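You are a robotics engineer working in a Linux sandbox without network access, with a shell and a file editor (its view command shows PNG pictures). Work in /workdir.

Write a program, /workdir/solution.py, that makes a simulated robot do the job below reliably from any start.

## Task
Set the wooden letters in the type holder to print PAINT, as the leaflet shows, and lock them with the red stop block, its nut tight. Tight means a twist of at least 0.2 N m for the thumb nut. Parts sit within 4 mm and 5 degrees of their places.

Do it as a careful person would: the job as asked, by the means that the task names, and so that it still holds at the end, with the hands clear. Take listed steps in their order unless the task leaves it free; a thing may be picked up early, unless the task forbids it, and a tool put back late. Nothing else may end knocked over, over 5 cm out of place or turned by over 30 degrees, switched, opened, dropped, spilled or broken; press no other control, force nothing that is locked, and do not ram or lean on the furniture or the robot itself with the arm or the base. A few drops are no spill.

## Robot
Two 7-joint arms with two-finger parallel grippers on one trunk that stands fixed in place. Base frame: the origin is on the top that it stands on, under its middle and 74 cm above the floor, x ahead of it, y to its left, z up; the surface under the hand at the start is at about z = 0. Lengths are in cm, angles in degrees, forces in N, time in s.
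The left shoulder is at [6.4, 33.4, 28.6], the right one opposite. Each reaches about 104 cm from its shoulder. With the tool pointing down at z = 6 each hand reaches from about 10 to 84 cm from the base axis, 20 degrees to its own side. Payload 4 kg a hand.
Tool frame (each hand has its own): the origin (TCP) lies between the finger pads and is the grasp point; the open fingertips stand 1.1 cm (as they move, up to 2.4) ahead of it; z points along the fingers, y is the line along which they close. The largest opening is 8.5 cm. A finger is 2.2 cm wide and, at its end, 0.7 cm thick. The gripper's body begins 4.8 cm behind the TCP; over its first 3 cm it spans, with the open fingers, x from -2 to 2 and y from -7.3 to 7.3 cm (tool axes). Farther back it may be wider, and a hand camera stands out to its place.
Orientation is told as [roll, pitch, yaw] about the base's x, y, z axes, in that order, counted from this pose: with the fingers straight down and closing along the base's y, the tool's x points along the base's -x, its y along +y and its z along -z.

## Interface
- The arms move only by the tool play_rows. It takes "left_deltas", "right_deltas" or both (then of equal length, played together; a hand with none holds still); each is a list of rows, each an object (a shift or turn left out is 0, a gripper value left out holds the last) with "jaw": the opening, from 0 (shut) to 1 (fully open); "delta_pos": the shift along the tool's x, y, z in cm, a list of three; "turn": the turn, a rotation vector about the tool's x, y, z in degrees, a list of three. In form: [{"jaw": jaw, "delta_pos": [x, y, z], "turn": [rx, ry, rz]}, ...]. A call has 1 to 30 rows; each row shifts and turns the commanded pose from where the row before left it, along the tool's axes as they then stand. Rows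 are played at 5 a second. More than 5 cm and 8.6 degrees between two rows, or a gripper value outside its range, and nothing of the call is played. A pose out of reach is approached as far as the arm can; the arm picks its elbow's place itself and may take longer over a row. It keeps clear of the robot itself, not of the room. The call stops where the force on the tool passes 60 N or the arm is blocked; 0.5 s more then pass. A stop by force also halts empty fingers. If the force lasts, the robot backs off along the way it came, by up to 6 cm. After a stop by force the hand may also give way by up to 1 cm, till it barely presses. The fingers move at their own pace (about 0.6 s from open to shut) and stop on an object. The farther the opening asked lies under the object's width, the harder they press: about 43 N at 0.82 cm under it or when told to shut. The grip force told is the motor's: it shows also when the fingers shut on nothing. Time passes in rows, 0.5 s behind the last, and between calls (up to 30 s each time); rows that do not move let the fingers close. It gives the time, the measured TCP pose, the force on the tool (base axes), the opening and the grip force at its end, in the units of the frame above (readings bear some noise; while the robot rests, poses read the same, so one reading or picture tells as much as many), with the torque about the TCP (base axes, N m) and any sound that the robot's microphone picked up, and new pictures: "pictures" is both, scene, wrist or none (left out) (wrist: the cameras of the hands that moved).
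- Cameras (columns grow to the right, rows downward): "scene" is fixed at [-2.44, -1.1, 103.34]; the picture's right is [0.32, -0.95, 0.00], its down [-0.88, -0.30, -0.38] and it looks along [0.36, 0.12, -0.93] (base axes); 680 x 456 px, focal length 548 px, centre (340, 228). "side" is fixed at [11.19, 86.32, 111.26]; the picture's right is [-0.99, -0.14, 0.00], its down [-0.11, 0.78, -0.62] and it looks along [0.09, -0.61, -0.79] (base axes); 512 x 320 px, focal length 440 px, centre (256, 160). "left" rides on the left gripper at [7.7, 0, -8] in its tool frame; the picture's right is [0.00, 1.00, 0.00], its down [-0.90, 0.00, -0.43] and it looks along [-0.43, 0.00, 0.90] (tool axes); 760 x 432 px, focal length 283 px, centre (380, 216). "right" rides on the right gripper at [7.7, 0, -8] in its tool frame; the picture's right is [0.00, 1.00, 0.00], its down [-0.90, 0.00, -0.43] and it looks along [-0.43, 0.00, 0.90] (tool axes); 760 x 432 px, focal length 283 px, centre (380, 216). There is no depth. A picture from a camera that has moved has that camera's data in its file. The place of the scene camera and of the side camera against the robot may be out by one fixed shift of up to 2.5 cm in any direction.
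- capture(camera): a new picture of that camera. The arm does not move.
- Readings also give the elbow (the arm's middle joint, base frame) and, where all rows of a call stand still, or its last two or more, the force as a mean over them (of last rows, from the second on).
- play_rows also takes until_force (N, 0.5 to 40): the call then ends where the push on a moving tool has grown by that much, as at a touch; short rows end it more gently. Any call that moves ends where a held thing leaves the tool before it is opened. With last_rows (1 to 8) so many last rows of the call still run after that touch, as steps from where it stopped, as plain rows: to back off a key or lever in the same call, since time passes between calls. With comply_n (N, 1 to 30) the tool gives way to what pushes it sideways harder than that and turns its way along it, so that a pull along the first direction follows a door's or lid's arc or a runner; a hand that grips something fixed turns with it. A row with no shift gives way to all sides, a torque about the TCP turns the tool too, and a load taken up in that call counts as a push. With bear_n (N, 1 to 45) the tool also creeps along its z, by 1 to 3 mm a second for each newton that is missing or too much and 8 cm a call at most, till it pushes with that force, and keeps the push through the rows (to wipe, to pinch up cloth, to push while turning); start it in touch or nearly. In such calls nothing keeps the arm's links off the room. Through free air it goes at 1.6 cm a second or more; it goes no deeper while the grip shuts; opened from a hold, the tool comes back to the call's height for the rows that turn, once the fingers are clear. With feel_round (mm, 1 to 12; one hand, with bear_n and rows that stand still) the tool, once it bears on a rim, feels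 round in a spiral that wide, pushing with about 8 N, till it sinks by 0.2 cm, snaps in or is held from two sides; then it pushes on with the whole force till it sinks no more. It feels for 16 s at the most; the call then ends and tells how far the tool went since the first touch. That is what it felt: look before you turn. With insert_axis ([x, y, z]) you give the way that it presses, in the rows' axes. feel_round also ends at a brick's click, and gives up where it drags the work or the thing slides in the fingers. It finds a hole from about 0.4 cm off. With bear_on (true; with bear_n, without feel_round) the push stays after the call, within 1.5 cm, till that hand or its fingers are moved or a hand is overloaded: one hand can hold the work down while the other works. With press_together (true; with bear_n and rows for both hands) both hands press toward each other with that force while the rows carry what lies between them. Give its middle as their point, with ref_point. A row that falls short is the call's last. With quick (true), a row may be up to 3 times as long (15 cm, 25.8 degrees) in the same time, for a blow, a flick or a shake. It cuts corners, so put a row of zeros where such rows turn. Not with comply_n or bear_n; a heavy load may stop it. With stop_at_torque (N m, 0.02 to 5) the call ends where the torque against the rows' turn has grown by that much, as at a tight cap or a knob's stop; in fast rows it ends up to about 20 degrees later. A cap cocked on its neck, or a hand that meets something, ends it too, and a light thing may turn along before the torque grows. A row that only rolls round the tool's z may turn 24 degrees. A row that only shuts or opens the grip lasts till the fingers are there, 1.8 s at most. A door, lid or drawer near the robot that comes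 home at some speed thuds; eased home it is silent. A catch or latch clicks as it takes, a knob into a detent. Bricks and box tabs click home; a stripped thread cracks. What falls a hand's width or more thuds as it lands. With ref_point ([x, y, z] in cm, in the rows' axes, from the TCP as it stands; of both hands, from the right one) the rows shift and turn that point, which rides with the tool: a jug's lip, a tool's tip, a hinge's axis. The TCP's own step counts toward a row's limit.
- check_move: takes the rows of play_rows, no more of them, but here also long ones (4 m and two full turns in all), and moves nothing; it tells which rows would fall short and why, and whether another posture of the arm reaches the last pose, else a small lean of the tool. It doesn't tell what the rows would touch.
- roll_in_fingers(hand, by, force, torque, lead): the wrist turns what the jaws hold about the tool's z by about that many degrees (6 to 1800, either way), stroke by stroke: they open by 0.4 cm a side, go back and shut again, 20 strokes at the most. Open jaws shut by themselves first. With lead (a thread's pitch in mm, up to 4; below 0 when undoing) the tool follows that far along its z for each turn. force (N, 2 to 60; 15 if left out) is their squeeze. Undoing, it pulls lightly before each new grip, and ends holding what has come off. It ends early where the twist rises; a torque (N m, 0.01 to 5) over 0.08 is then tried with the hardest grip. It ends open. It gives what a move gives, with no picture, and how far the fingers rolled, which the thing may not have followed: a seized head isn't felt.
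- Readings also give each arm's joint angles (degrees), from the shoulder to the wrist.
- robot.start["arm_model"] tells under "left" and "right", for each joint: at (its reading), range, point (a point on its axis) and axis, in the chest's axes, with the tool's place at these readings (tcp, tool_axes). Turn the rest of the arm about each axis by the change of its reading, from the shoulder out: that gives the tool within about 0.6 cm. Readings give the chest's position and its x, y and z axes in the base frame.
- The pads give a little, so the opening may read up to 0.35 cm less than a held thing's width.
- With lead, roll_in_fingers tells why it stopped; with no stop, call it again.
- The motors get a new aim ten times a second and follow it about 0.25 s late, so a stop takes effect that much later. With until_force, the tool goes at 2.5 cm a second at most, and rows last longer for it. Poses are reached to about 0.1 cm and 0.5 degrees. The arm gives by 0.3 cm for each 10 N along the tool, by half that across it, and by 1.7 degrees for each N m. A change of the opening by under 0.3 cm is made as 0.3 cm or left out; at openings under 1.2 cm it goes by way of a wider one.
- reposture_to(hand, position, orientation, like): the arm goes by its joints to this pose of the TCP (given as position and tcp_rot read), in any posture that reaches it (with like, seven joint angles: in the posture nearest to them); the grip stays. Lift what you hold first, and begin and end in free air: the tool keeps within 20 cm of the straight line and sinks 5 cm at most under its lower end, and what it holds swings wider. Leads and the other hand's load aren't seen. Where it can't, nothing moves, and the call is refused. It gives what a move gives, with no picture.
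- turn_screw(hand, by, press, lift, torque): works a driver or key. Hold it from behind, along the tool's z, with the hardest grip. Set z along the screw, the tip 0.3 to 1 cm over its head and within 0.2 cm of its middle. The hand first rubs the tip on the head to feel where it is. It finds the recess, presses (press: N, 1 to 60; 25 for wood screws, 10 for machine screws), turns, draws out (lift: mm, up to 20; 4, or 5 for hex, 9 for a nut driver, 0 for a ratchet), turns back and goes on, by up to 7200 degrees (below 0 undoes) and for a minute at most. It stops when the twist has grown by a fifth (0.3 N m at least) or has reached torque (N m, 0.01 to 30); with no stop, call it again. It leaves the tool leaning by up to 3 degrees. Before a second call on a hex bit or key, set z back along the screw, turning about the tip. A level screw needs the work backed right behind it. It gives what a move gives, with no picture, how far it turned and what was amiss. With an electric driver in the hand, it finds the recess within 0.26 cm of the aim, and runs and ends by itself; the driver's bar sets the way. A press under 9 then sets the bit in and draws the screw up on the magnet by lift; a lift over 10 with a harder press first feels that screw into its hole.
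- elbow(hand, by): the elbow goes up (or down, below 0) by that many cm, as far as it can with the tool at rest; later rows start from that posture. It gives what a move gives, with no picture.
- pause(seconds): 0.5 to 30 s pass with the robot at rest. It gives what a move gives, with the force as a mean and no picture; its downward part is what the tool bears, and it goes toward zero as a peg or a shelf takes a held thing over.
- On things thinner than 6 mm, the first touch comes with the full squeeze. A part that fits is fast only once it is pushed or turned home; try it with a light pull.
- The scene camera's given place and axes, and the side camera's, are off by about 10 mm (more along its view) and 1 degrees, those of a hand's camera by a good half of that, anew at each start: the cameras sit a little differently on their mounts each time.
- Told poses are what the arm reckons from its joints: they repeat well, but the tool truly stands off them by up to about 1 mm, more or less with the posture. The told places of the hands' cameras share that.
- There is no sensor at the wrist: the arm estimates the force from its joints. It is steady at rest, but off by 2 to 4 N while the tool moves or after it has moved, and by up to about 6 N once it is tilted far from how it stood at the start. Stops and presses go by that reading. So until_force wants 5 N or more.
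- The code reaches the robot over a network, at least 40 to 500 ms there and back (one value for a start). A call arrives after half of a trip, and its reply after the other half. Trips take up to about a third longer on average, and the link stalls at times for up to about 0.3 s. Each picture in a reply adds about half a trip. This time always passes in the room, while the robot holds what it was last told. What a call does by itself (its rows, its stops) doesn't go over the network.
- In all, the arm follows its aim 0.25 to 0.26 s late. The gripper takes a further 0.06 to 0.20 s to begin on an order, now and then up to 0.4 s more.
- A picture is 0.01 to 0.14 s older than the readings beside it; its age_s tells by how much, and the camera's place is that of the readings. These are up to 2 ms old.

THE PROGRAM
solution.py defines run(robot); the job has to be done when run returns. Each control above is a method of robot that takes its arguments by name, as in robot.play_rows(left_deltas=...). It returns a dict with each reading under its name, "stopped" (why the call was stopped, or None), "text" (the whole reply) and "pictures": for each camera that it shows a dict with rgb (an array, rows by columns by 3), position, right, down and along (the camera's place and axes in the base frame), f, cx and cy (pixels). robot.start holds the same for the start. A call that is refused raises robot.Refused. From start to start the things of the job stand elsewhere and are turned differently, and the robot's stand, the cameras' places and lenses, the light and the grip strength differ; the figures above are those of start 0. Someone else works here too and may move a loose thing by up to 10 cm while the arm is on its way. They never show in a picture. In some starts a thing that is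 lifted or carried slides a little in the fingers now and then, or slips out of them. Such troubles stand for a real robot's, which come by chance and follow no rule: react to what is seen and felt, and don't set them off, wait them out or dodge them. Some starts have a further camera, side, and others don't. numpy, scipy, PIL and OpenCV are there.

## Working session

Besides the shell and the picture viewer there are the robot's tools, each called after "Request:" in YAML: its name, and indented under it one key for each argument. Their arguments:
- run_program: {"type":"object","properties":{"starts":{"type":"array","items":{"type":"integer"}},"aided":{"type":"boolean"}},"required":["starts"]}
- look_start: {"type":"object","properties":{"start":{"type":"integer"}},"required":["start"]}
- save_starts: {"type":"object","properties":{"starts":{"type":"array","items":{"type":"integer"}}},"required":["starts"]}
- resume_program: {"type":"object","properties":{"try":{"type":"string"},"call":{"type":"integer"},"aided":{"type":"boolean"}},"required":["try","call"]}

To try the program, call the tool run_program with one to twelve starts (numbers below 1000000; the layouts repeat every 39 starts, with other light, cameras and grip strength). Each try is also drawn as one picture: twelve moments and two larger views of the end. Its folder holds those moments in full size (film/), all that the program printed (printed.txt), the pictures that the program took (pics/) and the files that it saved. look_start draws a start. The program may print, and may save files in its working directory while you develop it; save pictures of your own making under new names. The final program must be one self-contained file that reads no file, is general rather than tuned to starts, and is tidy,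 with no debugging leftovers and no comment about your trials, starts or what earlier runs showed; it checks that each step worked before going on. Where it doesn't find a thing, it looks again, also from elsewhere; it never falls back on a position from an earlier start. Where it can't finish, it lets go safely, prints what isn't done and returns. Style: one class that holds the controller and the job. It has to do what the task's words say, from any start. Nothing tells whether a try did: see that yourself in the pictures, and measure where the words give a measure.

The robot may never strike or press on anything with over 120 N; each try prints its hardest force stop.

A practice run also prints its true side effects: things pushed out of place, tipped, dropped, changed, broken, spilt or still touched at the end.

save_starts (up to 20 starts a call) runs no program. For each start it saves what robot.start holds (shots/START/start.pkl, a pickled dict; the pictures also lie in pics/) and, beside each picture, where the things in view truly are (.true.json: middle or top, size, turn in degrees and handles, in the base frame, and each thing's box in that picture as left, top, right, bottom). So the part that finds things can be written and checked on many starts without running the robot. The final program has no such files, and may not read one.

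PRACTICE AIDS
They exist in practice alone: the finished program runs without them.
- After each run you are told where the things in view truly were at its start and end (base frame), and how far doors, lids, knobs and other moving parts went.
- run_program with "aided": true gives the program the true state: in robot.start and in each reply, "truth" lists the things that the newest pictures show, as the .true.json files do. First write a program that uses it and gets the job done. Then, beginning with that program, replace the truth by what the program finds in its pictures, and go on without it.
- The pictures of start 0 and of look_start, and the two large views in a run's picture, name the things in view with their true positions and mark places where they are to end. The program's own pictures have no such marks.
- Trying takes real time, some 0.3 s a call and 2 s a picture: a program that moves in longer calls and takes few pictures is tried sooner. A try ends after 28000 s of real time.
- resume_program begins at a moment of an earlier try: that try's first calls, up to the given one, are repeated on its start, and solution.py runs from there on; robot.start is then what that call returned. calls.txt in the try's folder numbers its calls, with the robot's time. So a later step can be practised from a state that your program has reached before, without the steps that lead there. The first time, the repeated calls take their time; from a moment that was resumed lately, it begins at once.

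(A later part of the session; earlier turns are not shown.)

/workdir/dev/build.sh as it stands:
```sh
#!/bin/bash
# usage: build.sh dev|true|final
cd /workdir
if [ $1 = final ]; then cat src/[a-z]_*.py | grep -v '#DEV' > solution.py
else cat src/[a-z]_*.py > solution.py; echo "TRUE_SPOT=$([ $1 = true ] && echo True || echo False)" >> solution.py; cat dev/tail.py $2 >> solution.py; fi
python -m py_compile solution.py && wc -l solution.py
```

```bash
cd /workdir && cat dev/tail.py dev/drop.py dev/want.py dev/off.py dev/det.py dev/stat.py dev/sub.py dev/l.sh dev/show.py dev/q.py
```

```text
# ======== DEV TAIL
import pickle, time, traceback, sys
np.set_printoptions(suppress=True, linewidth=200, precision=2)
TN={'type holder':'holder','stop block':'stop','thumb nut':'nut','poster type leaflet':'leaflet',**{f'letter {c.lower()} block':c for c in WIDTH}}
class Wrap:
    def __init__(s,r): s.r=r;s.start=r.start;s.Refused=r.Refused;s.truth=r.start.get('truth');s.n=0;s.t=0
    def __getattr__(s,k):
        def f(**a):
            st=[x.name for x in traceback.extract_stack()[:-1] if x.name not in('<genexpr>','<module>','_run_code','_run_module_as_main','play','run','work','set_part')][-3:]
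            s.n+=1
            try: o=getattr(s.r,k)(**a)
            except Exception as e: print(f'#{s.n}',st,k,'REFUSED',e);raise
            if k=='capture': s.truth=o.get('truth');print(f'#{s.n}','/'.join(st),a['camera']);return o
            h=a.get('hand') or ('left' if 'left_deltas' in a else 'right');s.t=o['t']
            extra=[l for l in o['text'].split('\n') if not l.startswith(('t:','left','right','chest','stops so'))]
            print(f'#{s.n}','/'.join(st),h[0],o['t'],o[h+'_position'],o[h+'_tcp_rot'],'F',o[h+'_wrist_force'],'w',o[h+'_gripper_width'],np.round(o[h+'_joint angles']).astype(int).tolist() if k!='play_rows' else '',' | '.join(extra)[:200].replace('the force on the tool changed by as much as was asked; the commanded pose now lies on the row\'s line, as far along as the tool got','touch'))
            return o
        return f
class Dev(Typesetter):
    def view_of(s,camera,picture):
        v=super().view_of(camera,picture);v.truth=s.robot.truth
        pic={k:(x if k!='rgb' else cv2.imencode('.png',np.asarray(x))[1]) for k,x in picture.items()}
        pickle.dump(dict(plan=s.plan and vars(s.plan),camera=camera,pic=pic,truth=v.truth,**{k:getattr(s,k) for k in('tool','joints','opening','mount','told_mount','things','held','seated','hand','rest','arms','table_samples','places','sharpness','bare','tried')}),open(f'v{s.robot.n:03d}_{camera}.pkl','wb'))
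        return v
    def spot(s,view,wanted=None):
        t0=time.process_time();super().spot(view,wanted)
        T={TN[t['name']]:t for t in view.truth or [] if t['name'] in TN};F={r.name:r for r in view.log if r.taken}
        def d(r):
            if r.name=='leaflet': return ''
            if r.name in T: return '%.1f'%norm(apply(r.pose,s.shapes[r.name].middle)[:2]-T[r.name]['centre'][:2])
            return '(%.0f,%.0f)'%tuple(r.pose[:2,3])
        print('  spot',wanted,round(time.process_time()-t0,1),'s',' '.join(n+':'+d(r)+('/t%.0f'%tilt_of(r.pose) if tilt_of(r.pose)>5 and n!='leaflet' else '') for n,r in F.items()),'missed',[n for n in T if n not in F and n not in s.seated])
    def choose_plan(s,name):
        t0=time.process_time();p=super().choose_plan(name)
        print('  plan',name,round(time.process_time()-t0,1),'s',p and (p.hand,round(p.cost),p.width,p.stage is not None and p.stage[:3,3].round(1).tolist()));return p
def run(robot):
    import io,contextlib
    t0=time.process_time();d=Dev(Wrap(robot));b=io.StringIO()
    try:
        with contextlib.redirect_stdout(b): d.work()
    finally:
        L=b.getvalue();open('log.txt','w').write(L)
        print(' | '.join(l.replace('Setback: the ','')[:60] for l in L.split('\n') if l and l[0] not in '# ')[-600:],'cpu',round(time.process_time()-t0))

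# ======== drop injection (dev only): lets go of each part once, at a random moment
_get=Wrap.__getattr__
def _drop(s,k):
    f=_get(s,k)
    def g(**a):
        d=s.__dict__.get('d')
        if d and d.held and k!='capture' and d.holding() and d.tool[d.hand][2,3]>5.3:
            n=next(iter(d.held));h=d.hand
            if n not in s.dropped:
                s.count[n]=s.count.get(n,s.rng.choice([1,2,3,3,3,4,4]))-1
                if s.count[n]<0 or ('until_force' in a):
                    s.dropped.add(n);print('  DROP',n,d.tool[h][:3,3])
                    e=s.rng.normal(size=6)*[.5,.4,0,4,4,4];e[2]=-.8;e[3:]*=min(1,8/norm(e[3:]))
                    o=_get(s,'play_rows')(**{h+'_deltas':[{'delta_pos':e[:3].tolist(),'turn':e[3:].tolist()},{},{'jaw':(d.plan.width+1)/OPEN},{},{},{'jaw':(d.plan.width-.8)/OPEN}]})
                    o['stopped']='the held thing left the tool';return o
        return f(**a)
    return g
Wrap.__getattr__=_drop
_init=Dev.__init__
def _i(s,r):
    _init(s,r);r.d=s;r.dropped=set();r.count={};r.rng=np.random.default_rng(int(np.asarray(r.start['pictures']['scene']['rgb']).sum()))
Dev.__init__=_i
# re-run spot on the views in which a part was wanted; usage: want.py [-n N] runs...   (collects cases into cases/)
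exec(open('dev/off.py').read())
import re,shutil,multiprocessing as mp
def collect(r):
    L=open(r+'/log.txt').read().split('\n');cnt=collections.Counter()
    for a,b in zip(L,L[1:]):
        m=re.match(r'  spot (\w+)',b)
        if not m or m[1] in('None','leaflet') or a[0]!='#' or a.split()[-1] not in HANDS: continue
        f=f"{r}/v{int(a.split()[0][1:]):03d}_{a.split()[-1]}.pkl";n=m[1]
        D=pickle.load(open(f,'rb'));t=[t for t in D['truth'] or [] if TN.get(t['name'])==n]
        if not t: continue
        t=t[0];e=np.array(D['pic']['position']);d=norm(e-t['centre']);key=(n,*np.round(t['centre']),round(t['tilt']/5),d<24)
        if d>33 or cnt[key]>=2 or np.dot(unit(t['centre']-e),D['pic']['along'])<.93: continue
        cnt[key]+=1;shutil.copy(f,f"cases/{r[5:].replace('_start','s')}_{a.split()[0][1:]}_{n}.pkl")
def job(f):
    n=f[:-4].split('_')[-1];s,v=load(f);s.things.pop(n,None);t=[t for t in v.truth if TN.get(t['name'])==n][0];t0=time.process_time();s.spot(v,n);dt=time.process_time()-t0
    def err(r):
        y=np.degrees(np.arctan2(r.pose[1,0],r.pose[0,0]))-t['yaw'];m=SYMMETRY.get(n,360);c=apply(r.pose,SH[n].corners);c=(c.min(0)+c.max(0))/2
        tl=tilt_of(r.pose);dt=abs(tl-t['tilt']) if n!='stop' else min(abs(tl-t['tilt']),abs(180-tl-t['tilt']))
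        return norm(c-t['centre']),dt,abs((y+m/2)%m-m/2)*(n!='nut' and t['tilt']<50)
    good=lambda r:(np.array(err(r))<(.7,12,12)).all()
    R=[r for r in v.log if r.name==n];T=[r for r in R if r.taken];r=(T or [r for r in R if good(r)] or sorted(R,key=lambda r:err(r)[0]) or [None])[0]
    st='ok' if T and good(r) else 'WRONG' if T else 'rej' if r and good(r) else 'miss'
    P=tposes([t],180)[n];im=overlay(s,v,[(n,r.pose)] if r else [],z=3,others={k:s.things[k] for k in s.things.keys()&LARGE if k!=n});e=s.eye(v);c=s.pixels(v,apply(inv(e),t['centre']))*3;h=int(3*v.f/norm(e[:3,3]-t['centre'])*(2.4 if n=='nut' else 4.6))
    im=cv2.resize(cv2.getRectSubPix(im,(2*h,2*h),tuple(map(float,c))),(190,190),interpolation=cv2.INTER_AREA)
    return st,im,f"{f[6:-4]} {st}\nt{t['tilt']:.0f} z{t['centre'][2]}"+('\n'*11+f"d{err(r)[0]:.1f} t{tilt_of(r.pose):.0f} s{r.seen:.2f}\ne{r.edges:.2f} c{r.colours:.2f} p{r.pattern:.2f}" if r else ''),dt
if __name__=='__main__':
    os.makedirs('cases',exist_ok=True);F=[]
    for a in sys.argv[1:]:
        if a.startswith('runs'): collect(a)
        else: F.append(a)
    with mp.Pool(2) as p: R=p.map(job,F or sorted(glob.glob('cases/*.pkl')),1)
    print(collections.Counter(r[0] for r in R),'dt',np.mean([r[3] for r in R]),max(r[3] for r in R));B=[r for r in R if r[0]!='ok' or os.environ.get('ALL')][:40]
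    if B: sheet([r[1] for r in B],8,labels=[r[2] for r in B])
# offline helpers: exec(open('dev/off.py').read())
import sys,os;sys.path.insert(0,'dev');os.environ['OPENBLAS_NUM_THREADS']=os.environ['OMP_NUM_THREADS']='1'
import pickle,glob,time,os
from truth import *
exec(''.join(open(f).read() for f in sorted(glob.glob('src/[a-z]_*.py'))))
np.set_printoptions(suppress=True,linewidth=200,precision=2)
cv2.setNumThreads(1)
TN={'type holder':'holder','stop block':'stop','thumb nut':'nut','poster type leaflet':'leaflet',**{f'letter {c.lower()} block':c for c in WIDTH}}
import copy;SH=Typesetter.build_shapes();PL=Typesetter(Record(start=start(0))).places
def load(f):
    D=pickle.load(open(f,'rb'));s=Typesetter.__new__(Typesetter);s.shapes=dict(SH,holder=copy.deepcopy(SH['holder']));s.bare=set();s.tried={h:[] for h in HANDS};s.sharpness=collections.defaultdict(float);s.places=PL
    s.__dict__.update({k:v for k,v in D.items() if k not in('pic','truth','camera')})
    s.finger_views={h:[0]*9 for h in HANDS};s.hints={};s.seated=[];[s.seat(n) for n in D['seated']];s.plan=D.get('plan') and Record(**D['plan'])
    p=dict(D['pic']);p['rgb']=cv2.imdecode(p['rgb'],1)
    if os.path.exists(os.path.dirname(f)+'/table.pk'): s.table_samples=pickle.load(open(os.path.dirname(f)+'/table.pk','rb'))
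    v=s.view_of(D['camera'],p);v.truth=D['truth'];return s,v
def tposes(ts,maxtilt=1):
    R={}
    for t in ts:
        n=TN.get(t['name'])
        if n=='leaflet': R[n]=frame([*t['centre'][:2],0],(0,0,t['yaw']))@frame((0,-9.65,.55),(60,0,0))
        elif n and t['tilt']<=maxtilt: R[n]=frame([*t['centre'][:2],t['foot_top_z'][0]],(0,0,t['yaw']))
    return R
def overlay(s,v,items,crop=None,z=3,others=None,size=None):
    im=cv2.resize(np.clip(v.rgb,0,255).astype(np.uint8)[...,::-1],None,fx=z,fy=z,interpolation=cv2.INTER_CUBIC);A=[]
    for n,P in items:
        pts,g,off,w=s.match_edges(n,P,v,2,s.things if others is None else others);at=s.pixels(v,pts);A.append(s.pixels(v,apply(inv(s.eye(v))@P,s.shapes[n].corners)))
        for a,o,ww in zip(at,off,w): cv2.circle(im,tuple(np.int32(((a+.5)*z-.5)*16).tolist()),24,(0,255,0) if abs(o)<.8 and ww>.2 else (0,0,255) if ww>.2 else (255,0,0),-1,cv2.LINE_AA,4)
    if crop:
        A=np.vstack(A);lo=np.clip(A.min(0)-crop,0,2*v.centre-10).astype(int)*z;hi=np.maximum(A.max(0)+crop,10).astype(int)*z;im=im[lo[1]:hi[1],lo[0]:hi[0]]
    if size: k=size/max(im.shape[:2]);im=cv2.resize(im,None,fx=k,fy=k,interpolation=cv2.INTER_AREA if k<1 else cv2.INTER_LINEAR)
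    return np.ascontiguousarray(im)
def sheet(ims,cols,out='tmp/a.png',labels=None):
    H=max(i.shape[0] for i in ims);W=max(i.shape[1] for i in ims)
    ims=[np.ascontiguousarray(np.pad(i,((0,H-i.shape[0]+2),(0,W-i.shape[1]+2),(0,0)))) for i in ims]
    for i,l in zip(ims,labels or []):
        for k,t in enumerate(l.split('\n')): cv2.putText(i,t,(2,12+13*k),0,.42,(0,0,0),3);cv2.putText(i,t,(2,12+13*k),0,.42,(0,255,255),1)
    while len(ims)%cols: ims.append(np.zeros_like(ims[0]))
    cv2.imwrite(out,np.vstack([np.hstack(ims[i:i+cols]) for i in range(0,len(ims),cols)]))
exec(open('dev/off.py').read())
def starts(S):
    for k in S:
        d=start(k);s=Typesetter(Record(start=d));T=list(truth(k).values())
        for c in sorted(d['pictures'],key=lambda c:c in HANDS):
            v=s.view_of(c,d['pictures'][c]);v.truth=T;yield f'{k}{c}',s,v
def runs(fs):
    for f in fs:
        s,v=load(f);d=os.path.dirname(f)
        if not s.table_samples:
            for g in sorted(glob.glob(d+'/v*'))[:9]: s2,v2=load(g);s2.table_samples=s.table_samples;s2.table_colour(v2)
            pickle.dump(s.table_samples,open(d+'/table.pk','wb'))
        yield f[5:-4].replace('_start','s'),s,v
def check(s,v,r):
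    T={TN[t['name']]:t for t in v.truth if t['name'] in TN};t=T.get(r.name)
    if not t: return 'unk' if r.name=='leaflet' else 'FALSE'
    tol=(.8 if r.name!='leaflet' else 1.5) if v.camera in HANDS else 8
    c=apply(r.pose,SH[r.name].middle) if r.name!='leaflet' else r.pose[:3,3]+9.65*np.cross((0,0,1),r.pose[:3,0])
    if norm(c[:2]-t['centre'][:2])>tol: return 'FALSE'
    if r.name!='leaflet' and abs(tilt_of(r.pose)-t['tilt'])>25: return 'LIE'
    y=np.degrees(np.arctan2(r.pose[1,0],r.pose[0,0]))-t['yaw'];m=SYMMETRY.get(r.name,360)
    if r.name!='nut' and t['tilt']<30 and abs((y+m/2)%m-m/2)>12: return 'YAW'
    return 'ok'
def job(a):
    out=[]
    for tag,s,v in (starts([a]) if isinstance(a,int) else runs([a])):
        t0=time.process_time();found=s.spot(v,os.environ.get('W','I') if v.camera in HANDS else None);dt=time.process_time()-t0;good=set()
        for r in v.log:
            acc=r.taken;c=check(s,v,r)
            if acc and c=='ok': good.add(r.name)
            out.append(dict(tag=tag,hand=v.camera in HANDS,name=r.name,acc=acc,c=c,e=r.edges,col=r.colours,p=r.pattern,res=r.resolution,score=r.score,top=r.toppled,seen=r.seen,dt=dt,tilt=tilt_of(r.pose),im=overlay(s,v,[(r.name,r.pose)],10,others={},size=150) if acc and c not in('ok','unk') else None))
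        for t in v.truth:
            n=TN.get(t['name'])
            if n and n not in good and n not in s.seated and n not in s.held:
                P=tposes([t],180)[n];at=s.pixels(v,apply(inv(s.eye(v))@P,SH[n].edges[:,:3]));vis=s.sample(v.clear,at).mean();e=s.eye(v)[:3,3]
                if vis>.95 and norm(P[:2,3]-e[:2])<1.4*e[2]: out.append(dict(tag=tag,hand=v.camera in HANDS,name=n,acc=False,c='MISS',p=0,res=v.f/norm(P[:3,3]-e),e=0,col=0,seen=vis,dt=dt,tilt=t['tilt'],im=overlay(s,v,[(n,P)],10,others={},size=150)))
    return out
if __name__=='__main__':
    import multiprocessing as mp,collections
    A=[]
    for a in sys.argv[1:]: A+=list(eval(a)) if a[0] in 'r[' and a[:4]!='runs' else sorted(glob.glob(a))
    with mp.Pool(2) as p: R=sum(p.map(job,A,1),[])
    pickle.dump(R,open('tmp/det.pkl','wb'))
    for h in (1,0): print('hand' if h else 'fixed',dict(collections.Counter((r['c'],int(r['acc'])) for r in R if r['hand']==h)))
    print('dt',np.mean([r['dt'] for r in R]))
    B=[r for r in R if r['im'] is not None and (r['acc'] or r['c']=='MISS')];B.sort(key=lambda r:(not r['hand'],not r['acc']));B=B[:60]
    for r in B:
        if r['c']=='MISS':
            m=[x for x in R if x['tag']==r['tag'] and x['name']==r['name'] and x['c']=='ok']
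            if m: r.update(p=m[0]['p'],e=m[0]['e'],col=m[0]['col'],seen=m[0]['seen'])
    if B: sheet([r['im'] for r in B],10,labels=[f"{r['tag']}\n{r['name']} {r['c']} t{r['tilt']:.0f}\n\n\n\n\n\n\n\ne{r['e']:.2f} c{r['col']:.2f} p{r['p']:.2f}\ns{r['seen']:.2f} r{r['res']:.1f}" for r in B])
import pickle,numpy as np
np.set_printoptions(precision=2,suppress=True)
R=pickle.load(open('tmp/det.pkl','rb'))
for h in (1,0):
  for g,f in dict(leaflet=lambda r:r['name']=='leaflet',holder=lambda r:r['name']=='holder',stop=lambda r:r['name']=='stop',nut=lambda r:r['name']=='nut',letter=lambda r:len(r['name'])==1 and r['name']!='I',I=lambda r:r['name']=='I').items():
    for top in (0,1):
      for lab,ff in dict(good=lambda r:r['acc'] and r['c']=='ok',bad=lambda r:r['acc'] and r['c'] not in('ok','unk')).items():
        X=[r for r in R if r['hand']==h and r['c']!='MISS' and r['top']==top and f(r) and ff(r)]
        if X: print('hand' if h else 'fix',g,'top'*top,lab,len(X),*[f"{k}{np.percentile([r[k] for r in X],(0,5,50) if lab=='good' else (50,100))}" for k in('e','col','p')],'miss',sum(r['c']=='MISS' and r['hand']==h and f(r) for r in R))
def sub(f,a,b,n=1):
    f=f if '/' in f else 'src/'+f
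    s=open(f).read();assert a in s,(f,a);assert n==0 or s.count(a)==n,(f,a,s.count(a));open(f,'w').write(s.replace(a,b))
#!/bin/bash
# l.sh run start fromcall tocall
awk -v a=$3 -v b=$4 '/^#/{n=substr($1,2)+0} n>=a&&n<=b' /workdir/runs/$1_start$2/log.txt | sed -E 's/ +/ /g;s/stopped in row ([0-9]+) \([a-z]+ hand\):/r\1/;s/, /,/g;s/\/(glide|picture|set_jaws)//' | cut -c1-${5:-125}
# show.py 010s1:153[:name,name] ...   overlays the believed poses (after re-tracking the holder)
exec(open('dev/off.py').read())
ims=[];L=[]
for a in sys.argv[1:]:
    p=a.split(':');r,st=p[0].split('s');f=[g for g in sorted(glob.glob(f'runs/{r}_start{st}/v*')) if int(os.path.basename(g)[1:].split('_')[0])<=int(p[1])][-1]
    s,v=load(f);N=p[2].split(',') if len(p)>2 else []
    if 'spot' in N:
        s.things={k:x for k,x in s.things.items() if k in LARGE};s.spot(v,N[-1]);N=list(s.things)
        for r in v.log:
            if r.name==p[2].split(',')[-1] and r.edges>.25: print(r.name,r.taken,r.pose[:3,3],*[f'{k[:3]} {getattr(r,k):.2f}' for k in('edges','colours','pattern','seen','resolution','score')],'tilt',round(tilt_of(r.pose)))
    T={**s.things,**{n:v.carrier@x for n,x in s.held.items()}}
    if N==['holder']: T['holder']=s.fit('holder',T['holder'],[v],(1,1,.1,.2,.2,3),6,T)[0]
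    im=overlay(s,v,[(n,T[n]) for n in N if n in T],z=2,others=T);k=.5 if len(sys.argv)>2 else .9
    ims.append(cv2.resize(im,None,fx=k,fy=k,interpolation=cv2.INTER_AREA));L.append(a)
sheet(ims,min(2,len(ims)),labels=L)
import sys,glob,re,numpy as np
np.set_printoptions(precision=2,suppress=True,linewidth=200)
K={}
for a in sys.argv[1:]:
  for f in sorted(glob.glob(f'runs/{a}*/log.txt')):
    tag=f[5:-8].replace('_start','s');n=0
    for l in open(f):
        if l[0]=='#': n=l.split()[0];w=l.split()[1]
        m=re.match(r'  (held|holder|sits|close) (\w+ )?([\d.]+) (.*)',l)
        if m: K.setdefault(m[1]+('nut' if m[2]=='nut ' else ''),[]).append((float(m[3]),f'{tag}{n}{(m[2] or "").strip()}',[float(x) for x in re.findall(r'-?\d+\.?\d*',m[4])][-6:]))
for k,v in K.items():
    v.sort();X=np.array([x[2] for x in v])
    print(k,len(v),'med',v[len(v)//2][0],'low',*[f'{q}:{t}' for q,t,_ in v[:4]]);print('    min',X.min(0),'max',X.max(0),'mean',X.mean(0))
```

```bash
cd /workdir && python dev/det.py 'range(39)' && python dev/stat.py
```

```text
hand {('FALSE', 0): 5011, ('ok', 1): 404, ('ok', 0): 223, ('YAW', 0): 125, ('LIE', 0): 35, ('MISS', 0): 3, ('FALSE', 1): 6, ('unk', 0): 2}
fixed {('ok', 0): 201, ('ok', 1): 512, ('YAW', 0): 273, ('FALSE', 0): 2155, ('MISS', 0): 219, ('FALSE', 1): 11, ('YAW', 1): 1, ('unk', 0): 7, ('unk', 1): 1, ('LIE', 1): 1, ('LIE', 0): 1}
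dt 3.113720693888478
hand leaflet  good 74 e[0.63 0.72 0.89] col[0.7  0.77 0.82] p[0.47 0.49 0.59] miss 0
hand holder  good 38 e[0.73 0.8  0.96] col[0.88 0.94 0.96] p[0.17 0.19 0.29] miss 0
hand stop  good 33 e[0.63 0.78 0.95] col[0.83 0.88 0.95] p[0.76 0.78 0.84] miss 0
hand nut  good 32 e[0.74 0.76 0.89] col[0.72 0.76 0.88] p[0.58 0.69 0.75] miss 0
hand letter  good 195 e[0.59 0.72 0.88] col[0.6  0.71 0.78] p[0.76 0.8  0.88] miss 1
hand I  good 27 e[0.64 0.65 0.79] col[0.64 0.69 0.77] p[0.71 0.76 0.87] miss 2
hand I top good 5 e[0.63 0.63 0.73] col[0.68 0.7  0.89] p[0.   0.16 0.9 ] miss 2
hand I top bad 6 e[0.68 0.91] col[0.61 0.91] p[0.76 0.97] miss 2
fix leaflet  good 70 e[0.63 0.78 0.91] col[0.74 0.8  0.85] p[0.42 0.48 0.59] miss 0
fix leaflet  bad 1 e[0.66 0.66] col[0.81 0.81] p[0.63 0.63] miss 0
fix holder  good 62 e[0.55 0.74 0.89] col[0.79 0.86 0.91] p[0.16 0.19 0.35] miss 6
fix stop  good 67 e[0.67 0.82 0.94] col[0.74 0.83 0.95] p[0.2  0.28 0.71] miss 0
fix nut  good 62 e[0.6  0.72 0.85] col[0.78 0.8  0.9 ] p[0.2  0.32 0.63] miss 9
fix nut  bad 1 e[0.59 0.59] col[0.84 0.84] p[0.7 0.7] miss 9
fix letter  good 230 e[0.57 0.65 0.8 ] col[0.55 0.58 0.68] p[0.52 0.73 0.83] miss 162
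fix letter  bad 5 e[0.73 0.85] col[0.63 0.66] p[0.51 0.79] miss 162
fix I  good 21 e[0.61 0.61 0.74] col[0.57 0.58 0.67] p[0.5  0.61 0.85] miss 42
fix I  bad 6 e[0.64 0.74] col[0.61 0.64] p[0.85 0.91] miss 42
```

View /workdir/tmp/a.png

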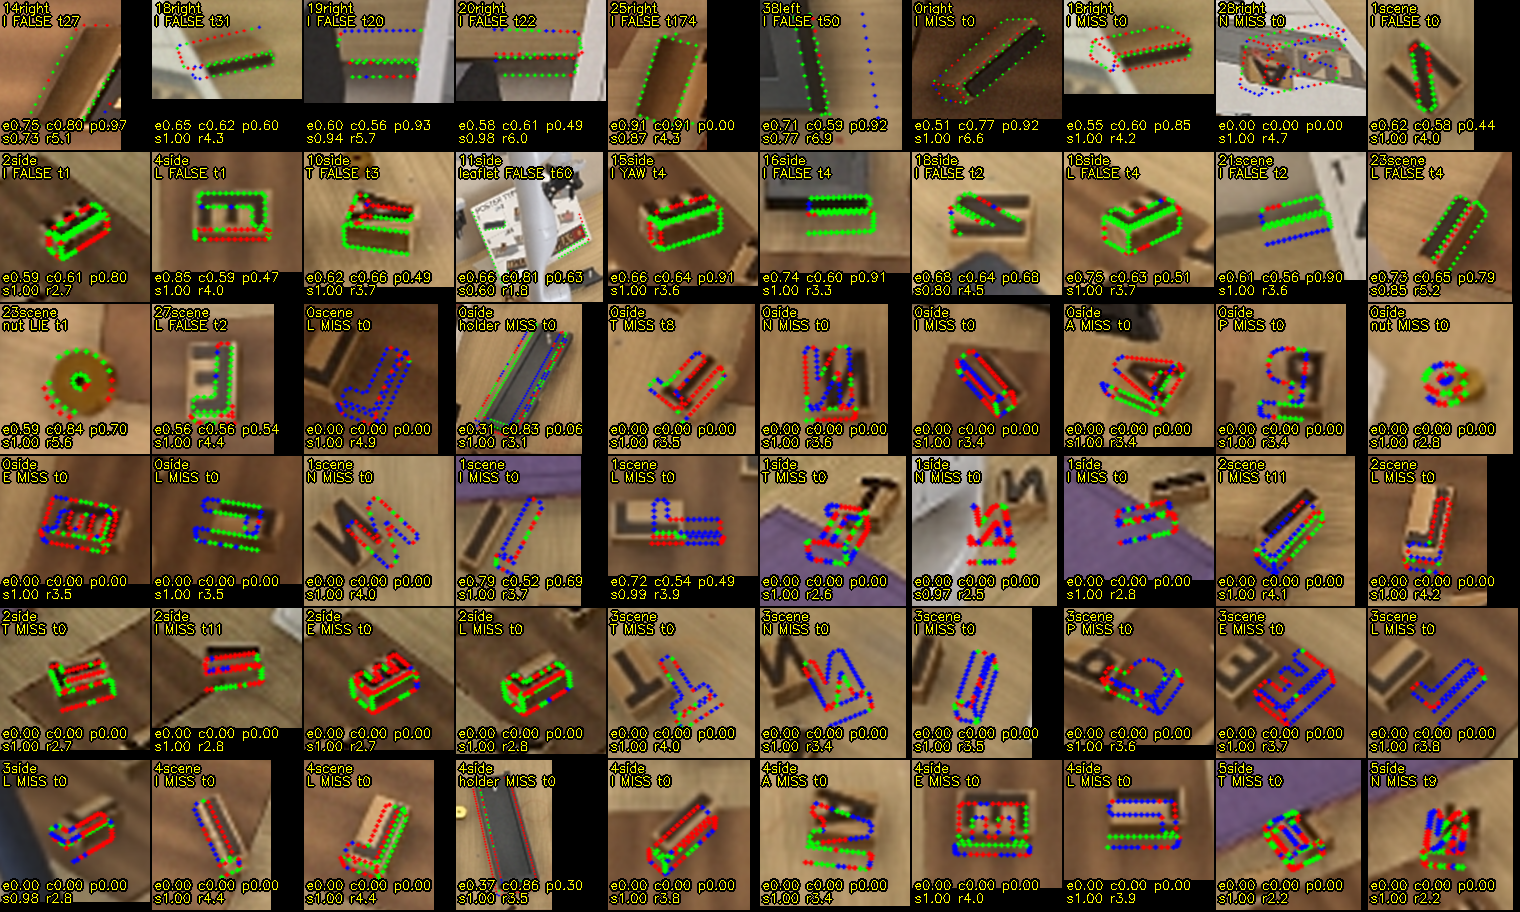

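```bash
cd /workdir && dev/build.sh dev
```

```text
1409 solution.py
```

Request:
run_program:
  starts: [9,10,11,12,13,14,15,16]
  aided: true

```text
start 9: the program ran to its end; ended at 494 s after 172 calls; force stops 0; side effects: none; picture: runs/015_start9/film.png
truly, at the start (base frame, cm): type holder middle [36.5, -18.2, 1.7], turned -81.0 degrees; letter t block middle [37.4, 26.7, 1.2], turned -18.0 degrees; letter n block middle [12.3, 20.3, 1.2], turned 4.0 degrees; letter i block middle [21.2, -4.2, 1.2], turned -32.0 degrees; letter a block middle [25.0, -15.3, 1.2], turned 19.0 degrees; letter p block middle [49.7, 24.6, 1.2], turned -78.0 degrees; stop block middle [42.1, -41.3, 1.5], turned -124.0 degrees; thumb nut middle [21.4, -30.0, 0.7], turned -173.0 degrees; letter l block middle [30.5, 8.9, 1.8], turned -92.0 degrees; poster type leaflet middle [57.7, -14.0, 13.3], turned -89.0 degrees; letter e block middle [39.4, 13.1, 1.8], turned -93.0 degrees; letter board middle [35.0, 11.5, 0.3], turned -90.0 degrees; stop block board middle [36.7, -42.8, 0.3], turned -106.0 degrees
truly, at the end (base frame, cm): type holder middle [36.3, -18.1, 1.7], turned -81.0 degrees; letter t block middle [34.8, -9.0, 2.1], turned -81.0 degrees; letter n block middle [35.4, -12.5, 2.1], turned -81.0 degrees; letter i block middle [35.8, -15.0, 2.1], turned -81.0 degrees; letter a block middle [36.3, -17.7, 2.1], turned -81.0 degrees; letter p block middle [36.8, -21.3, 2.1], turned -81.0 degrees; stop block middle [37.6, -25.9, 1.8], turned -81.0 degrees; thumb nut middle [37.7, -26.8, 3.4], turned -103.0 degrees; purple painting shirt middle [37.0, 54.1, 0.6], its own corners (two of the hem, then the upper outer ends) [[20.3, 31.0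, 0.8], [53.6, 31.0, 0.3], [62.1, 65.5, 0.3], [11.8, 65.5, 0.8]], the middle of its top edge [37.0, 74.4, 0.6], 100% lying open; orange painting shirt middle [33.0, 54.1, 0.2], its own corners (two of the hem, then the upper outer ends) [[16.3, 31.0, 0.2], [49.7, 31.0, 0.2], [58.2, 65.6, 0.2], [7.7, 65.6, 0.3]], the middle of its top edge [33.0, 74.4, 0.2], 100% lying open; stop block board middle [36.7, -42.8, 0.3], turned -106.0 degrees
PAINT is set and locked. cpu 61

start 10: the program ran to its end; ended at 600 s after 165 calls; force stops 0; side effects: none; picture: runs/015_start10/film.png
truly, at the start (base frame, cm): type holder middle [33.9, -6.1, 1.7], turned -103.0 degrees; letter t block middle [21.9, 3.1, 1.2], turned 172.0 degrees; letter n block middle [47.9, 24.4, 1.2], turned 134.0 degrees; letter i block middle [15.9, 9.7, 1.2], turned -153.0 degrees; letter a block middle [21.8, -14.8, 1.2], turned 64.0 degrees; letter p block middle [44.8, 9.1, 1.5], turned -41.0 degrees; stop block middle [40.8, -25.0, 1.5], turned 126.0 degrees; thumb nut middle [21.6, -22.7, 0.7], turned -103.0 degrees; letter e block middle [39.4, 23.1, 1.8], turned -93.0 degrees; letter l block middle [30.5, 18.9, 1.8], turned -92.0 degrees; letter board middle [35.0, 21.5, 0.3], turned -90.0 degrees; poster type leaflet middle [59.9, -7.6, 13.3], turned -92.0 degrees; stop block board middle [34.5, -31.4, 0.3], turned -103.0 degrees
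truly, at the end (base frame, cm): type holder middle [33.9, -6.1, 1.7], turned -103.0 degrees; letter t block middle [36.0, 3.0, 2.1], turned -103.0 degrees; letter n block middle [35.2, -0.5, 2.1], turned 77.0 degrees; letter i block middle [34.6, -3.0, 2.1], turned 77.0 degrees; letter a block middle [33.9, -5.7, 2.1], turned -103.0 degrees; letter p block middle [33.2, -9.2, 2.1], turned -103.0 degrees; stop block middle [32.2, -13.7, 1.8], turned -103.0 degrees; thumb nut middle [32.0, -14.7, 3.4], turned -80.0 degrees; purple painting shirt middle [37.0, 64.1, 0.6], its own corners (two of the hem, then the upper outer ends) [[20.3, 41.0, 0.8], [53.6, 41.0, 0.3], [62.1, 75.5, 0.3], [11.8, 75.5, 0.8]], the middle of its top edge [37.0, 84.4, 0.6], 100% lying open; orange painting shirt middle [33.0, 64.1, 0.2], its own corners (two of the hem, then the upper outer ends) [[16.3, 41.0, 0.2], [49.6, 41.0, 0.2], [58.2, 75.6, 0.2], [7.7, 75.6, 0.3]], the middle of its top edge [33.0, 84.4, 0.2], 100% lying open; stop block board middle [34.4, -31.4, 0.3], turned -103.0 degrees; letter e block middle [39.4, 23.1, 1.8], turned -93.0 degrees
PAINT is set and locked. cpu 63

start 11: the program ran to its end; ended at 716 s after 254 calls; force stops 0; side effects: none; picture: runs/015_start11/film.png
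truly, at the start (base frame, cm): type holder middle [30.6, 4.9, 1.7], turned -99.0 degrees; letter t block middle [8.8, 43.1, 1.2], turned -17.0 degrees; letter n block middle [28.0, 42.8, 1.8], turned -91.0 degrees; letter i block middle [17.5, 10.5, 1.2], turned 54.0 degrees; letter a block middle [38.2, 25.4, 1.8], turned -114.0 degrees; letter p block middle [45.1, 41.7, 1.2], turned -37.0 degrees; stop block middle [20.8, -17.8, 1.2], turned 73.0 degrees; thumb nut middle [14.9, 0.5, 0.7], turned -142.0 degrees; poster type leaflet middle [54.3, 1.6, 13.3], turned -88.0 degrees; letter e block middle [34.4, 33.1, 1.8], turned -93.0 degrees; letter board middle [30.0, 31.5, 0.3], turned -90.0 degrees; letter l block middle [25.5, 28.9, 1.8], turned -92.0 degrees; stop block board middle [29.3, -22.4, 0.3], turned -81.0 degrees; purple painting shirt middle [32.0, 74.1, 0.6], its own corners (two of the hem, then the upper outer ends) [[15.3, 51.0, 0.8], [48.6, 51.0, 0.3], [57.2, 85.5, 0.3], [6.8, 85.5, 0.8]], the middle of its top edge [32.0, 94.4, 0.6], 100% lying open
truly, at the end (base frame, cm): type holder middle [30.4, 4.4, 1.7], turned -100.0 degrees; letter t block middle [32.0, 13.5, 2.1], turned -100.0 degrees; letter n block middle [31.4, 10.0, 2.1], turned -100.0 degrees; letter i block middle [31.0, 7.5, 2.1], turned 80.0 degrees; letter a block middle [30.5, 4.8, 2.1], turned -100.0 degrees; letter p block middle [29.8, 1.2, 2.1], turned -100.0 degrees; stop block middle [29.0, -3.3, 1.8], turned -100.0 degrees; thumb nut middle [28.8, -4.3, 3.4], turned -101.0 degrees; letter e block middle [34.4, 33.1, 1.8], turned -93.0 degrees; letter board middle [30.0, 31.5, 0.3], turned -90.0 degrees; purple painting shirt middle [32.0, 74.1, 0.6], its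 own corners (two of the hem, then the upper outer ends) [[15.3, 51.0, 0.8], [48.6, 51.0, 0.3], [57.2, 85.5, 0.3], [6.8, 85.5, 0.8]], the middle of its top edge [32.0, 94.4, 0.6], 100% lying open; pink rag middle [20.9, -69.7, 1.8], its own corners [[20.5, -73.4, 0.1], [25.3, -61.7, 0.3], [23.6, -64.4, 2.5], [14.4, -80.8, 0.1]], 29% lying open; letter l block middle [25.5, 28.9, 1.8], turned -92.0 degrees; orange painting shirt middle [28.0, 74.1, 0.2], its own corners (two of the hem, then the upper outer ends) [[11.3, 51.0, 0.2], [44.7, 51.0, 0.2], [53.2, 85.6, 0.2], [2.8, 85.6, 0.3]], the middle of its top edge [28.0, 94.4, 0.2], 100% lying open
Setback: it found no way there; nothing moved | Setback: it found no way there; nothing moved | Setback: it found no way there; nothing moved | I is no longer where it was | nut didn't come tight | PAINT is set and locked. cpu 123

start 12: the program ran to its end; ended at 637 s after 182 calls; force stops 0; side effects: none; picture: runs/015_start12/film.png
truly, at the start (base frame, cm): type holder middle [25.4, -9.1, 1.7], turned -92.0 degrees; letter t block middle [13.7, 9.5, 1.5], turned -119.0 degrees; letter n block middle [2.5, 13.0, 1.2], turned 40.0 degrees; letter i block middle [20.9, 6.4, 1.2], turned -101.0 degrees; letter a block middle [34.7, -15.9, 1.2], turned 129.0 degrees; letter p block middle [27.7, 11.5, 1.8], turned -40.0 degrees; stop block middle [41.7, -41.9, 0.9], turned 4.0 degrees; thumb nut middle [12.6, -19.1, 0.7], turned -1.0 degrees; poster type leaflet middle [49.9, -7.6, 13.3], turned -89.0 degrees; stop block board middle [26.7, -33.3, 0.3], turned -97.0 degrees; letter e block middle [29.4, 23.1, 1.8], turned -93.0 degrees; letter l block middle [20.5, 18.9, 1.8], turned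 -92.0 degrees; letter board middle [25.0, 21.5, 0.3], turned -90.0 degrees
truly, at the end (base frame, cm): type holder middle [25.2, -9.0, 1.7], turned -91.0 degrees; letter t block middle [25.5, 0.2, 2.1], turned -92.0 degrees; letter n block middle [25.4, -3.3, 2.1], turned 88.0 degrees; letter i block middle [25.3, -5.9, 2.1], turned -92.0 degrees; letter a block middle [25.2, -8.7, 2.1], turned -92.0 degrees; letter p block middle [25.2, -12.3, 2.1], turned -92.0 degrees; stop block middle [25.0, -16.9, 1.8], turned -92.0 degrees; thumb nut middle [25.0, -17.8, 3.4], turned 28.0 degrees; purple painting shirt middle [27.0, 64.1, 0.6], its own corners (two of the hem, then the upper outer ends) [[10.3, 41.0, 0.8], [43.6, 41.0, 0.3], [52.1, 75.5, 0.3], [1.8, 75.5, 0.8]], the middle of its top edge [27.0, 84.4, 0.6], 100% lying open; orange painting shirt middle [23.0, 64.1, 0.2], its own corners (two of the hem, then the upper outer ends) [[6.3, 41.0, 0.2], [39.6, 41.0, 0.2], [48.2, 75.6, 0.2], [-2.3, 75.6, 0.3]], the middle of its top edge [23.0, 84.4, 0.2], 100% lying open; stop block board middle [26.7, -33.3, 0.3], turned -97.0 degrees; letter e block middle [29.4, 23.1, 1.8], turned -93.0 degrees
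stop doesn't sit in its place | PAINT is set and locked. cpu 65

start 13: the program ran to its end; ended at 543 s after 189 calls; force stops 0; side effects: none; picture: runs/015_start13/film.png
truly, at the start (base frame, cm): type holder middle [23.7, 2.5, 1.7], turned -68.0 degrees; letter t block middle [39.5, 30.4, 1.2], turned 76.0 degrees; letter n block middle [17.6, 39.9, 1.8], turned 23.0 degrees; letter i block middle [8.9, 19.0, 1.2], turned -123.0 degrees; letter a block middle [20.4, 18.7, 1.6], turned 96.0 degrees; letter p block middle [32.7, 20.2, 1.8], turned 167.0 degrees; stop block middle [34.6, -25.9, 0.9], turned 107.0 degrees; thumb nut middle [34.9, -34.1, 0.7], turned -117.0 degrees; poster type leaflet middle [49.8, 2.8, 13.3], turned -90.0 degrees; letter e block middle [28.8, 33.0, 1.8], turned -92.0 degrees; letter board middle [24.4, 31.3, 0.3], turned -89.0 degrees; letter l block middle [20.0, 28.6, 1.8], turned -91.0 degrees; stop block board middle [22.6, -20.8, 0.3], turned -98.0 degrees; purple painting shirt middle [27.0, 74.1, 0.6], its own corners (two of the hem, then the upper outer ends) [[10.3, 51.0, 0.8], [43.6, 51.0, 0.3], [52.1, 85.5, 0.3], [1.8, 85.5, 0.8]], the middle of its top edge [27.0, 94.4, 0.6], 100% lying open; orange painting shirt middle [23.0, 74.1, 0.2], its own corners (two of the hem, then the upper outer ends) [[6.3, 51.0, 0.2], [39.6, 51.0, 0.2], [48.2, 85.6, 0.2], [-2.3, 85.6, 0.3]], the middle of its top edge [23.0, 94.4, 0.2], 100% lying open
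truly, at the end (base frame, cm): type holder middle [23.6, 2.5, 1.7], turned -68.0 degrees; letter t block middle [20.2, 11.2, 2.1], turned -68.0 degrees; letter n block middle [21.5, 7.9, 2.1], turned 112.0 degrees; letter i block middle [22.5, 5.5, 2.1], turned 112.0 degrees; letter a block middle [23.5, 2.9, 2.1], turned -68.0 degrees; letter p block middle [24.8, -0.4, 2.1], turned -68.0 degrees; stop block middle [26.5, -4.7, 1.8], turned -68.0 degrees; thumb nut middle [26.9, -5.6, 3.4], turned -150.0 degrees; letter e block middle [28.8, 33.0, 1.8], turned -92.0 degrees; letter board middle [24.4, 31.3, 0.3], turned -89.0 degrees; purple painting shirt middle [27.0, 74.1, 0.6], its own corners (two of the hem, then the upper outer ends) [[10.3, 51.0, 0.8], [43.6, 51.0, 0.3], [52.1, 85.5, 0.3], [1.8, 85.5, 0.8]], the middle of its top edge [27.0, 94.4, 0.6], 100% lying open; letter l block middle [20.0, 28.6, 1.8], turned -91.0 degrees; pink rag middle [15.9, -69.7, 1.8], its own corners [[15.6, -73.3, 0.1], [20.3, -61.7, 0.3], [18.6, -64.4, 2.5], [9.4, -80.8, 0.1]], 29% lying open; orange painting shirt middle [23.0, 74.1, 0.2], its own corners (two of the hem, then the upper outer ends) [[6.3, 51.0, 0.2], [39.6, 51.0, 0.2], [48.2, 85.6, 0.2], [-2.3, 85.6, 0.3]], the middle of its top edge [23.0, 94.4, 0.2], 100% lying open
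Setback: stopped (left hand): the held thing left the tool;  | PAINT is set and locked. cpu 77

start 14: the program ran to its end; ended at 608 s after 162 calls; force stops 0; side effects: none; picture: runs/015_start14/film.png
truly, at the start (base frame, cm): type holder middle [33.2, 4.9, 1.7], turned -95.0 degrees; letter t block middle [54.4, 36.0, 1.2], turned 138.0 degrees; letter n block middle [18.1, 31.0, 1.2], turned 24.0 degrees; letter i block middle [27.6, 35.3, 1.8], turned 86.0 degrees; letter a block middle [21.6, 13.5, 1.2], turned -21.0 degrees; letter p block middle [44.3, -1.4, 1.2], turned 71.0 degrees; stop block middle [41.1, -37.3, 0.9], turned 116.0 degrees; thumb nut middle [25.0, -16.5, 0.7], turned -101.0 degrees; poster type leaflet middle [59.3, 2.3, 13.3], turned -89.0 degrees; letter e block middle [39.1, 34.3, 1.8], turned -92.0 degrees; letter l block middle [30.2, 30.0, 1.8], turned -91.0 degrees; letter board middle [34.7, 32.7, 0.3], turned -89.0 degrees; stop block board middle [35.7, -23.9, 0.3], turned -95.0 degrees
truly, at the end (base frame, cm): type holder middle [33.2, 4.9, 1.7], turned -95.0 degrees; letter t block middle [34.1, 14.1, 2.1], turned -95.0 degrees; letter n block middle [33.7, 10.6, 2.1], turned 85.0 degrees; letter i block middle [33.5, 8.0, 2.1], turned 85.0 degrees; letter a block middle [33.2, 5.3, 2.1], turned -95.0 degrees; letter p block middle [32.9, 1.7, 2.1], turned -95.0 degrees; stop block middle [32.5, -2.9, 1.8], turned -95.0 degrees; thumb nut middle [32.4, -3.9, 3.4], turned -36.0 degrees; letter e block middle [39.1, 34.3, 1.8], turned -92.0 degrees; letter board middle [34.7, 32.7, 0.3], turned -89.0 degrees; pink rag middle [25.9, -69.7, 1.8], its own corners [[25.5, -73.4, 0.1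], [30.3, -61.7, 0.3], [28.6, -64.4, 2.5], [19.4, -80.8, 0.1]], 29% lying open; letter l block middle [30.2, 30.0, 1.8], turned -91.0 degrees; purple painting shirt middle [37.0, 74.1, 0.6], its own corners (two of the hem, then the upper outer ends) [[20.3, 51.0, 0.8], [53.6, 51.0, 0.3], [62.2, 85.5, 0.3], [11.8, 85.5, 0.8]], the middle of its top edge [37.0, 94.4, 0.6], 100% lying open; orange painting shirt middle [33.0, 74.1, 0.2], its own corners (two of the hem, then the upper outer ends) [[16.3, 51.0, 0.2], [49.7, 51.0, 0.2], [58.2, 85.6, 0.2], [7.8, 85.6, 0.3]], the middle of its top edge [33.0, 94.4, 0.2], 100% lying open; stop block board middle [35.7, -23.9, 0.3], turned -95.0 degrees
PAINT is set and locked. cpu 64

start 15: the program ran to its end; ended at 531 s after 165 calls; force stops 0; side effects: none; picture: runs/015_start15/film.png
truly, at the start (base frame, cm): type holder middle [35.0, -16.5, 1.7], turned -90.0 degrees; letter t block middle [41.8, 5.3, 1.8], turned -45.0 degrees; letter n block middle [16.4, 23.8, 1.2], turned 52.0 degrees; letter i block middle [34.1, 18.6, 1.8], turned -17.0 degrees; letter a block middle [23.2, -19.5, 1.2], turned -122.0 degrees; letter p block middle [23.6, -9.0, 1.2], turned -146.0 degrees; stop block middle [44.3, -10.4, 0.9], turned 156.0 degrees; thumb nut middle [46.0, -31.6, 0.7], turned -98.0 degrees; letter e block middle [39.6, 13.5, 1.8], turned -89.0 degrees; letter board middle [35.3, 11.5, 0.3], turned -86.0 degrees; letter l block middle [31.0, 8.6, 1.8], turned -88.0 degrees; poster type leaflet middle [60.6, -18.9, 13.3], turned -89.0 degrees; stop block board middle [34.7, -43.0, 0.3], turned -93.0 degrees
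truly, at the end (base frame, cm): type holder middle [34.9, -16.5, 1.7], turned -90.0 degrees; letter t block middle [35.0, -7.2, 2.1], turned -91.0 degrees; letter n block middle [34.9, -10.8, 2.1], turned 89.0 degrees; letter i block middle [34.9, -13.4, 2.1], turned -91.0 degrees; letter a block middle [34.9, -16.1, 2.1], turned -91.0 degrees; letter p block middle [34.9, -19.7, 2.1], turned -91.0 degrees; stop block middle [34.9, -24.3, 1.8], turned -90.0 degrees; thumb nut middle [34.8, -25.3, 3.4], turned -75.0 degrees; purple painting shirt middle [37.0, 54.1, 0.6], its own corners (two of the hem, then the upper outer ends) [[20.3, 31.0, 0.8], [53.6, 31.0, 0.3], [62.1, 65.5, 0.3], [11.8, 65.5, 0.8]], the middle of its top edge [37.0, 74.4, 0.6], 100% lying open; orange painting shirt middle [33.0, 54.1, 0.2], its own corners (two of the hem, then the upper outer ends) [[16.3, 31.0, 0.2], [49.7, 31.0, 0.2], [58.2, 65.6, 0.2], [7.7, 65.6, 0.3]], the middle of its top edge [33.0, 74.4, 0.2], 100% lying open; stop block board middle [34.7, -43.0, 0.3], turned -93.0 degrees
PAINT is set and locked. cpu 64

start 16: the program ran to its end; ended at 496 s after 162 calls; force stops 0; side effects: none; picture: runs/015_start16/film.png
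truly, at the start (base frame, cm): type holder middle [31.7, -1.2, 1.7], turned -87.0 degrees; letter t block middle [38.7, 21.8, 1.8], turned -142.0 degrees; letter n block middle [23.2, 42.7, 1.2], turned -179.0 degrees; letter i block middle [36.7, 33.9, 1.8], turned -19.0 degrees; letter a block middle [21.8, 9.7, 1.2], turned 118.0 degrees; letter p block middle [16.6, 23.8, 1.2], turned -87.0 degrees; stop block middle [33.9, -17.9, 1.3], turned -7.0 degrees; thumb nut middle [26.9, -21.7, 1.3], turned 9.0 degrees; poster type leaflet middle [55.0, -4.5, 13.3], turned -94.0 degrees; letter e block middle [34.4, 28.1, 1.8], turned -93.0 degrees; letter board middle [30.0, 26.5, 0.3], turned -90.0 degrees; letter l block middle [25.5, 23.9, 1.8], turned -92.0 degrees; stop block board middle [30.5, -27.6, 0.3], turned -83.0 degrees; purple painting shirt middle [32.0, 69.1, 0.6], its own corners (two of the hem, then the upper outer ends) [[15.3, 46.0, 0.8], [48.6, 46.0, 0.3], [57.2, 80.5, 0.3], [6.8, 80.5, 0.8]], the middle of its top edge [32.0, 89.4, 0.6], 100% lying open
truly, at the end (base frame, cm): type holder middle [31.7, -1.2, 1.7], turned -88.0 degrees; letter t block middle [31.3, 8.1, 2.1], turned -88.0 degrees; letter n block middle [31.4, 4.5, 2.1], turned 92.0 degrees; letter i block middle [31.5, 1.9, 2.1], turned -88.0 degrees; letter a block middle [31.7, -0.8, 2.1], turned -88.0 degrees; letter p block middle [31.8, -4.4, 2.1], turned -88.0 degrees; stop block middle [32.0, -9.0, 1.8], turned -88.0 degrees; thumb nut middle [32.1, -10.0, 3.4], turned 53.0 degrees; purple painting shirt middle [32.0, 69.1, 0.6], its own corners (two of the hem, then the upper outer ends) [[15.3, 46.0, 0.8], [48.6, 46.0, 0.3], [57.2, 80.5, 0.3], [6.8, 80.5,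 0.8]], the middle of its top edge [32.0, 89.4, 0.6], 100% lying open; orange painting shirt middle [28.0, 69.1, 0.2], its own corners (two of the hem, then the upper outer ends) [[11.3, 46.0, 0.2], [44.7, 46.0, 0.2], [53.2, 80.6, 0.2], [2.8, 80.6, 0.3]], the middle of its top edge [28.0, 89.4, 0.2], 100% lying open; letter e block middle [34.4, 28.1, 1.8], turned -93.0 degrees; stop block board middle [30.4, -27.6, 0.3], turned -83.0 degrees; letter board middle [30.0, 26.5, 0.3], turned -90.0 degrees; pink rag middle [20.9, -74.7, 1.8], its own corners [[20.5, -78.4, 0.1], [25.3, -66.7, 0.3], [23.6, -69.4, 2.5], [14.4, -85.8, 0.1]], 29% lying open
PAINT is set and locked. cpu 58
```

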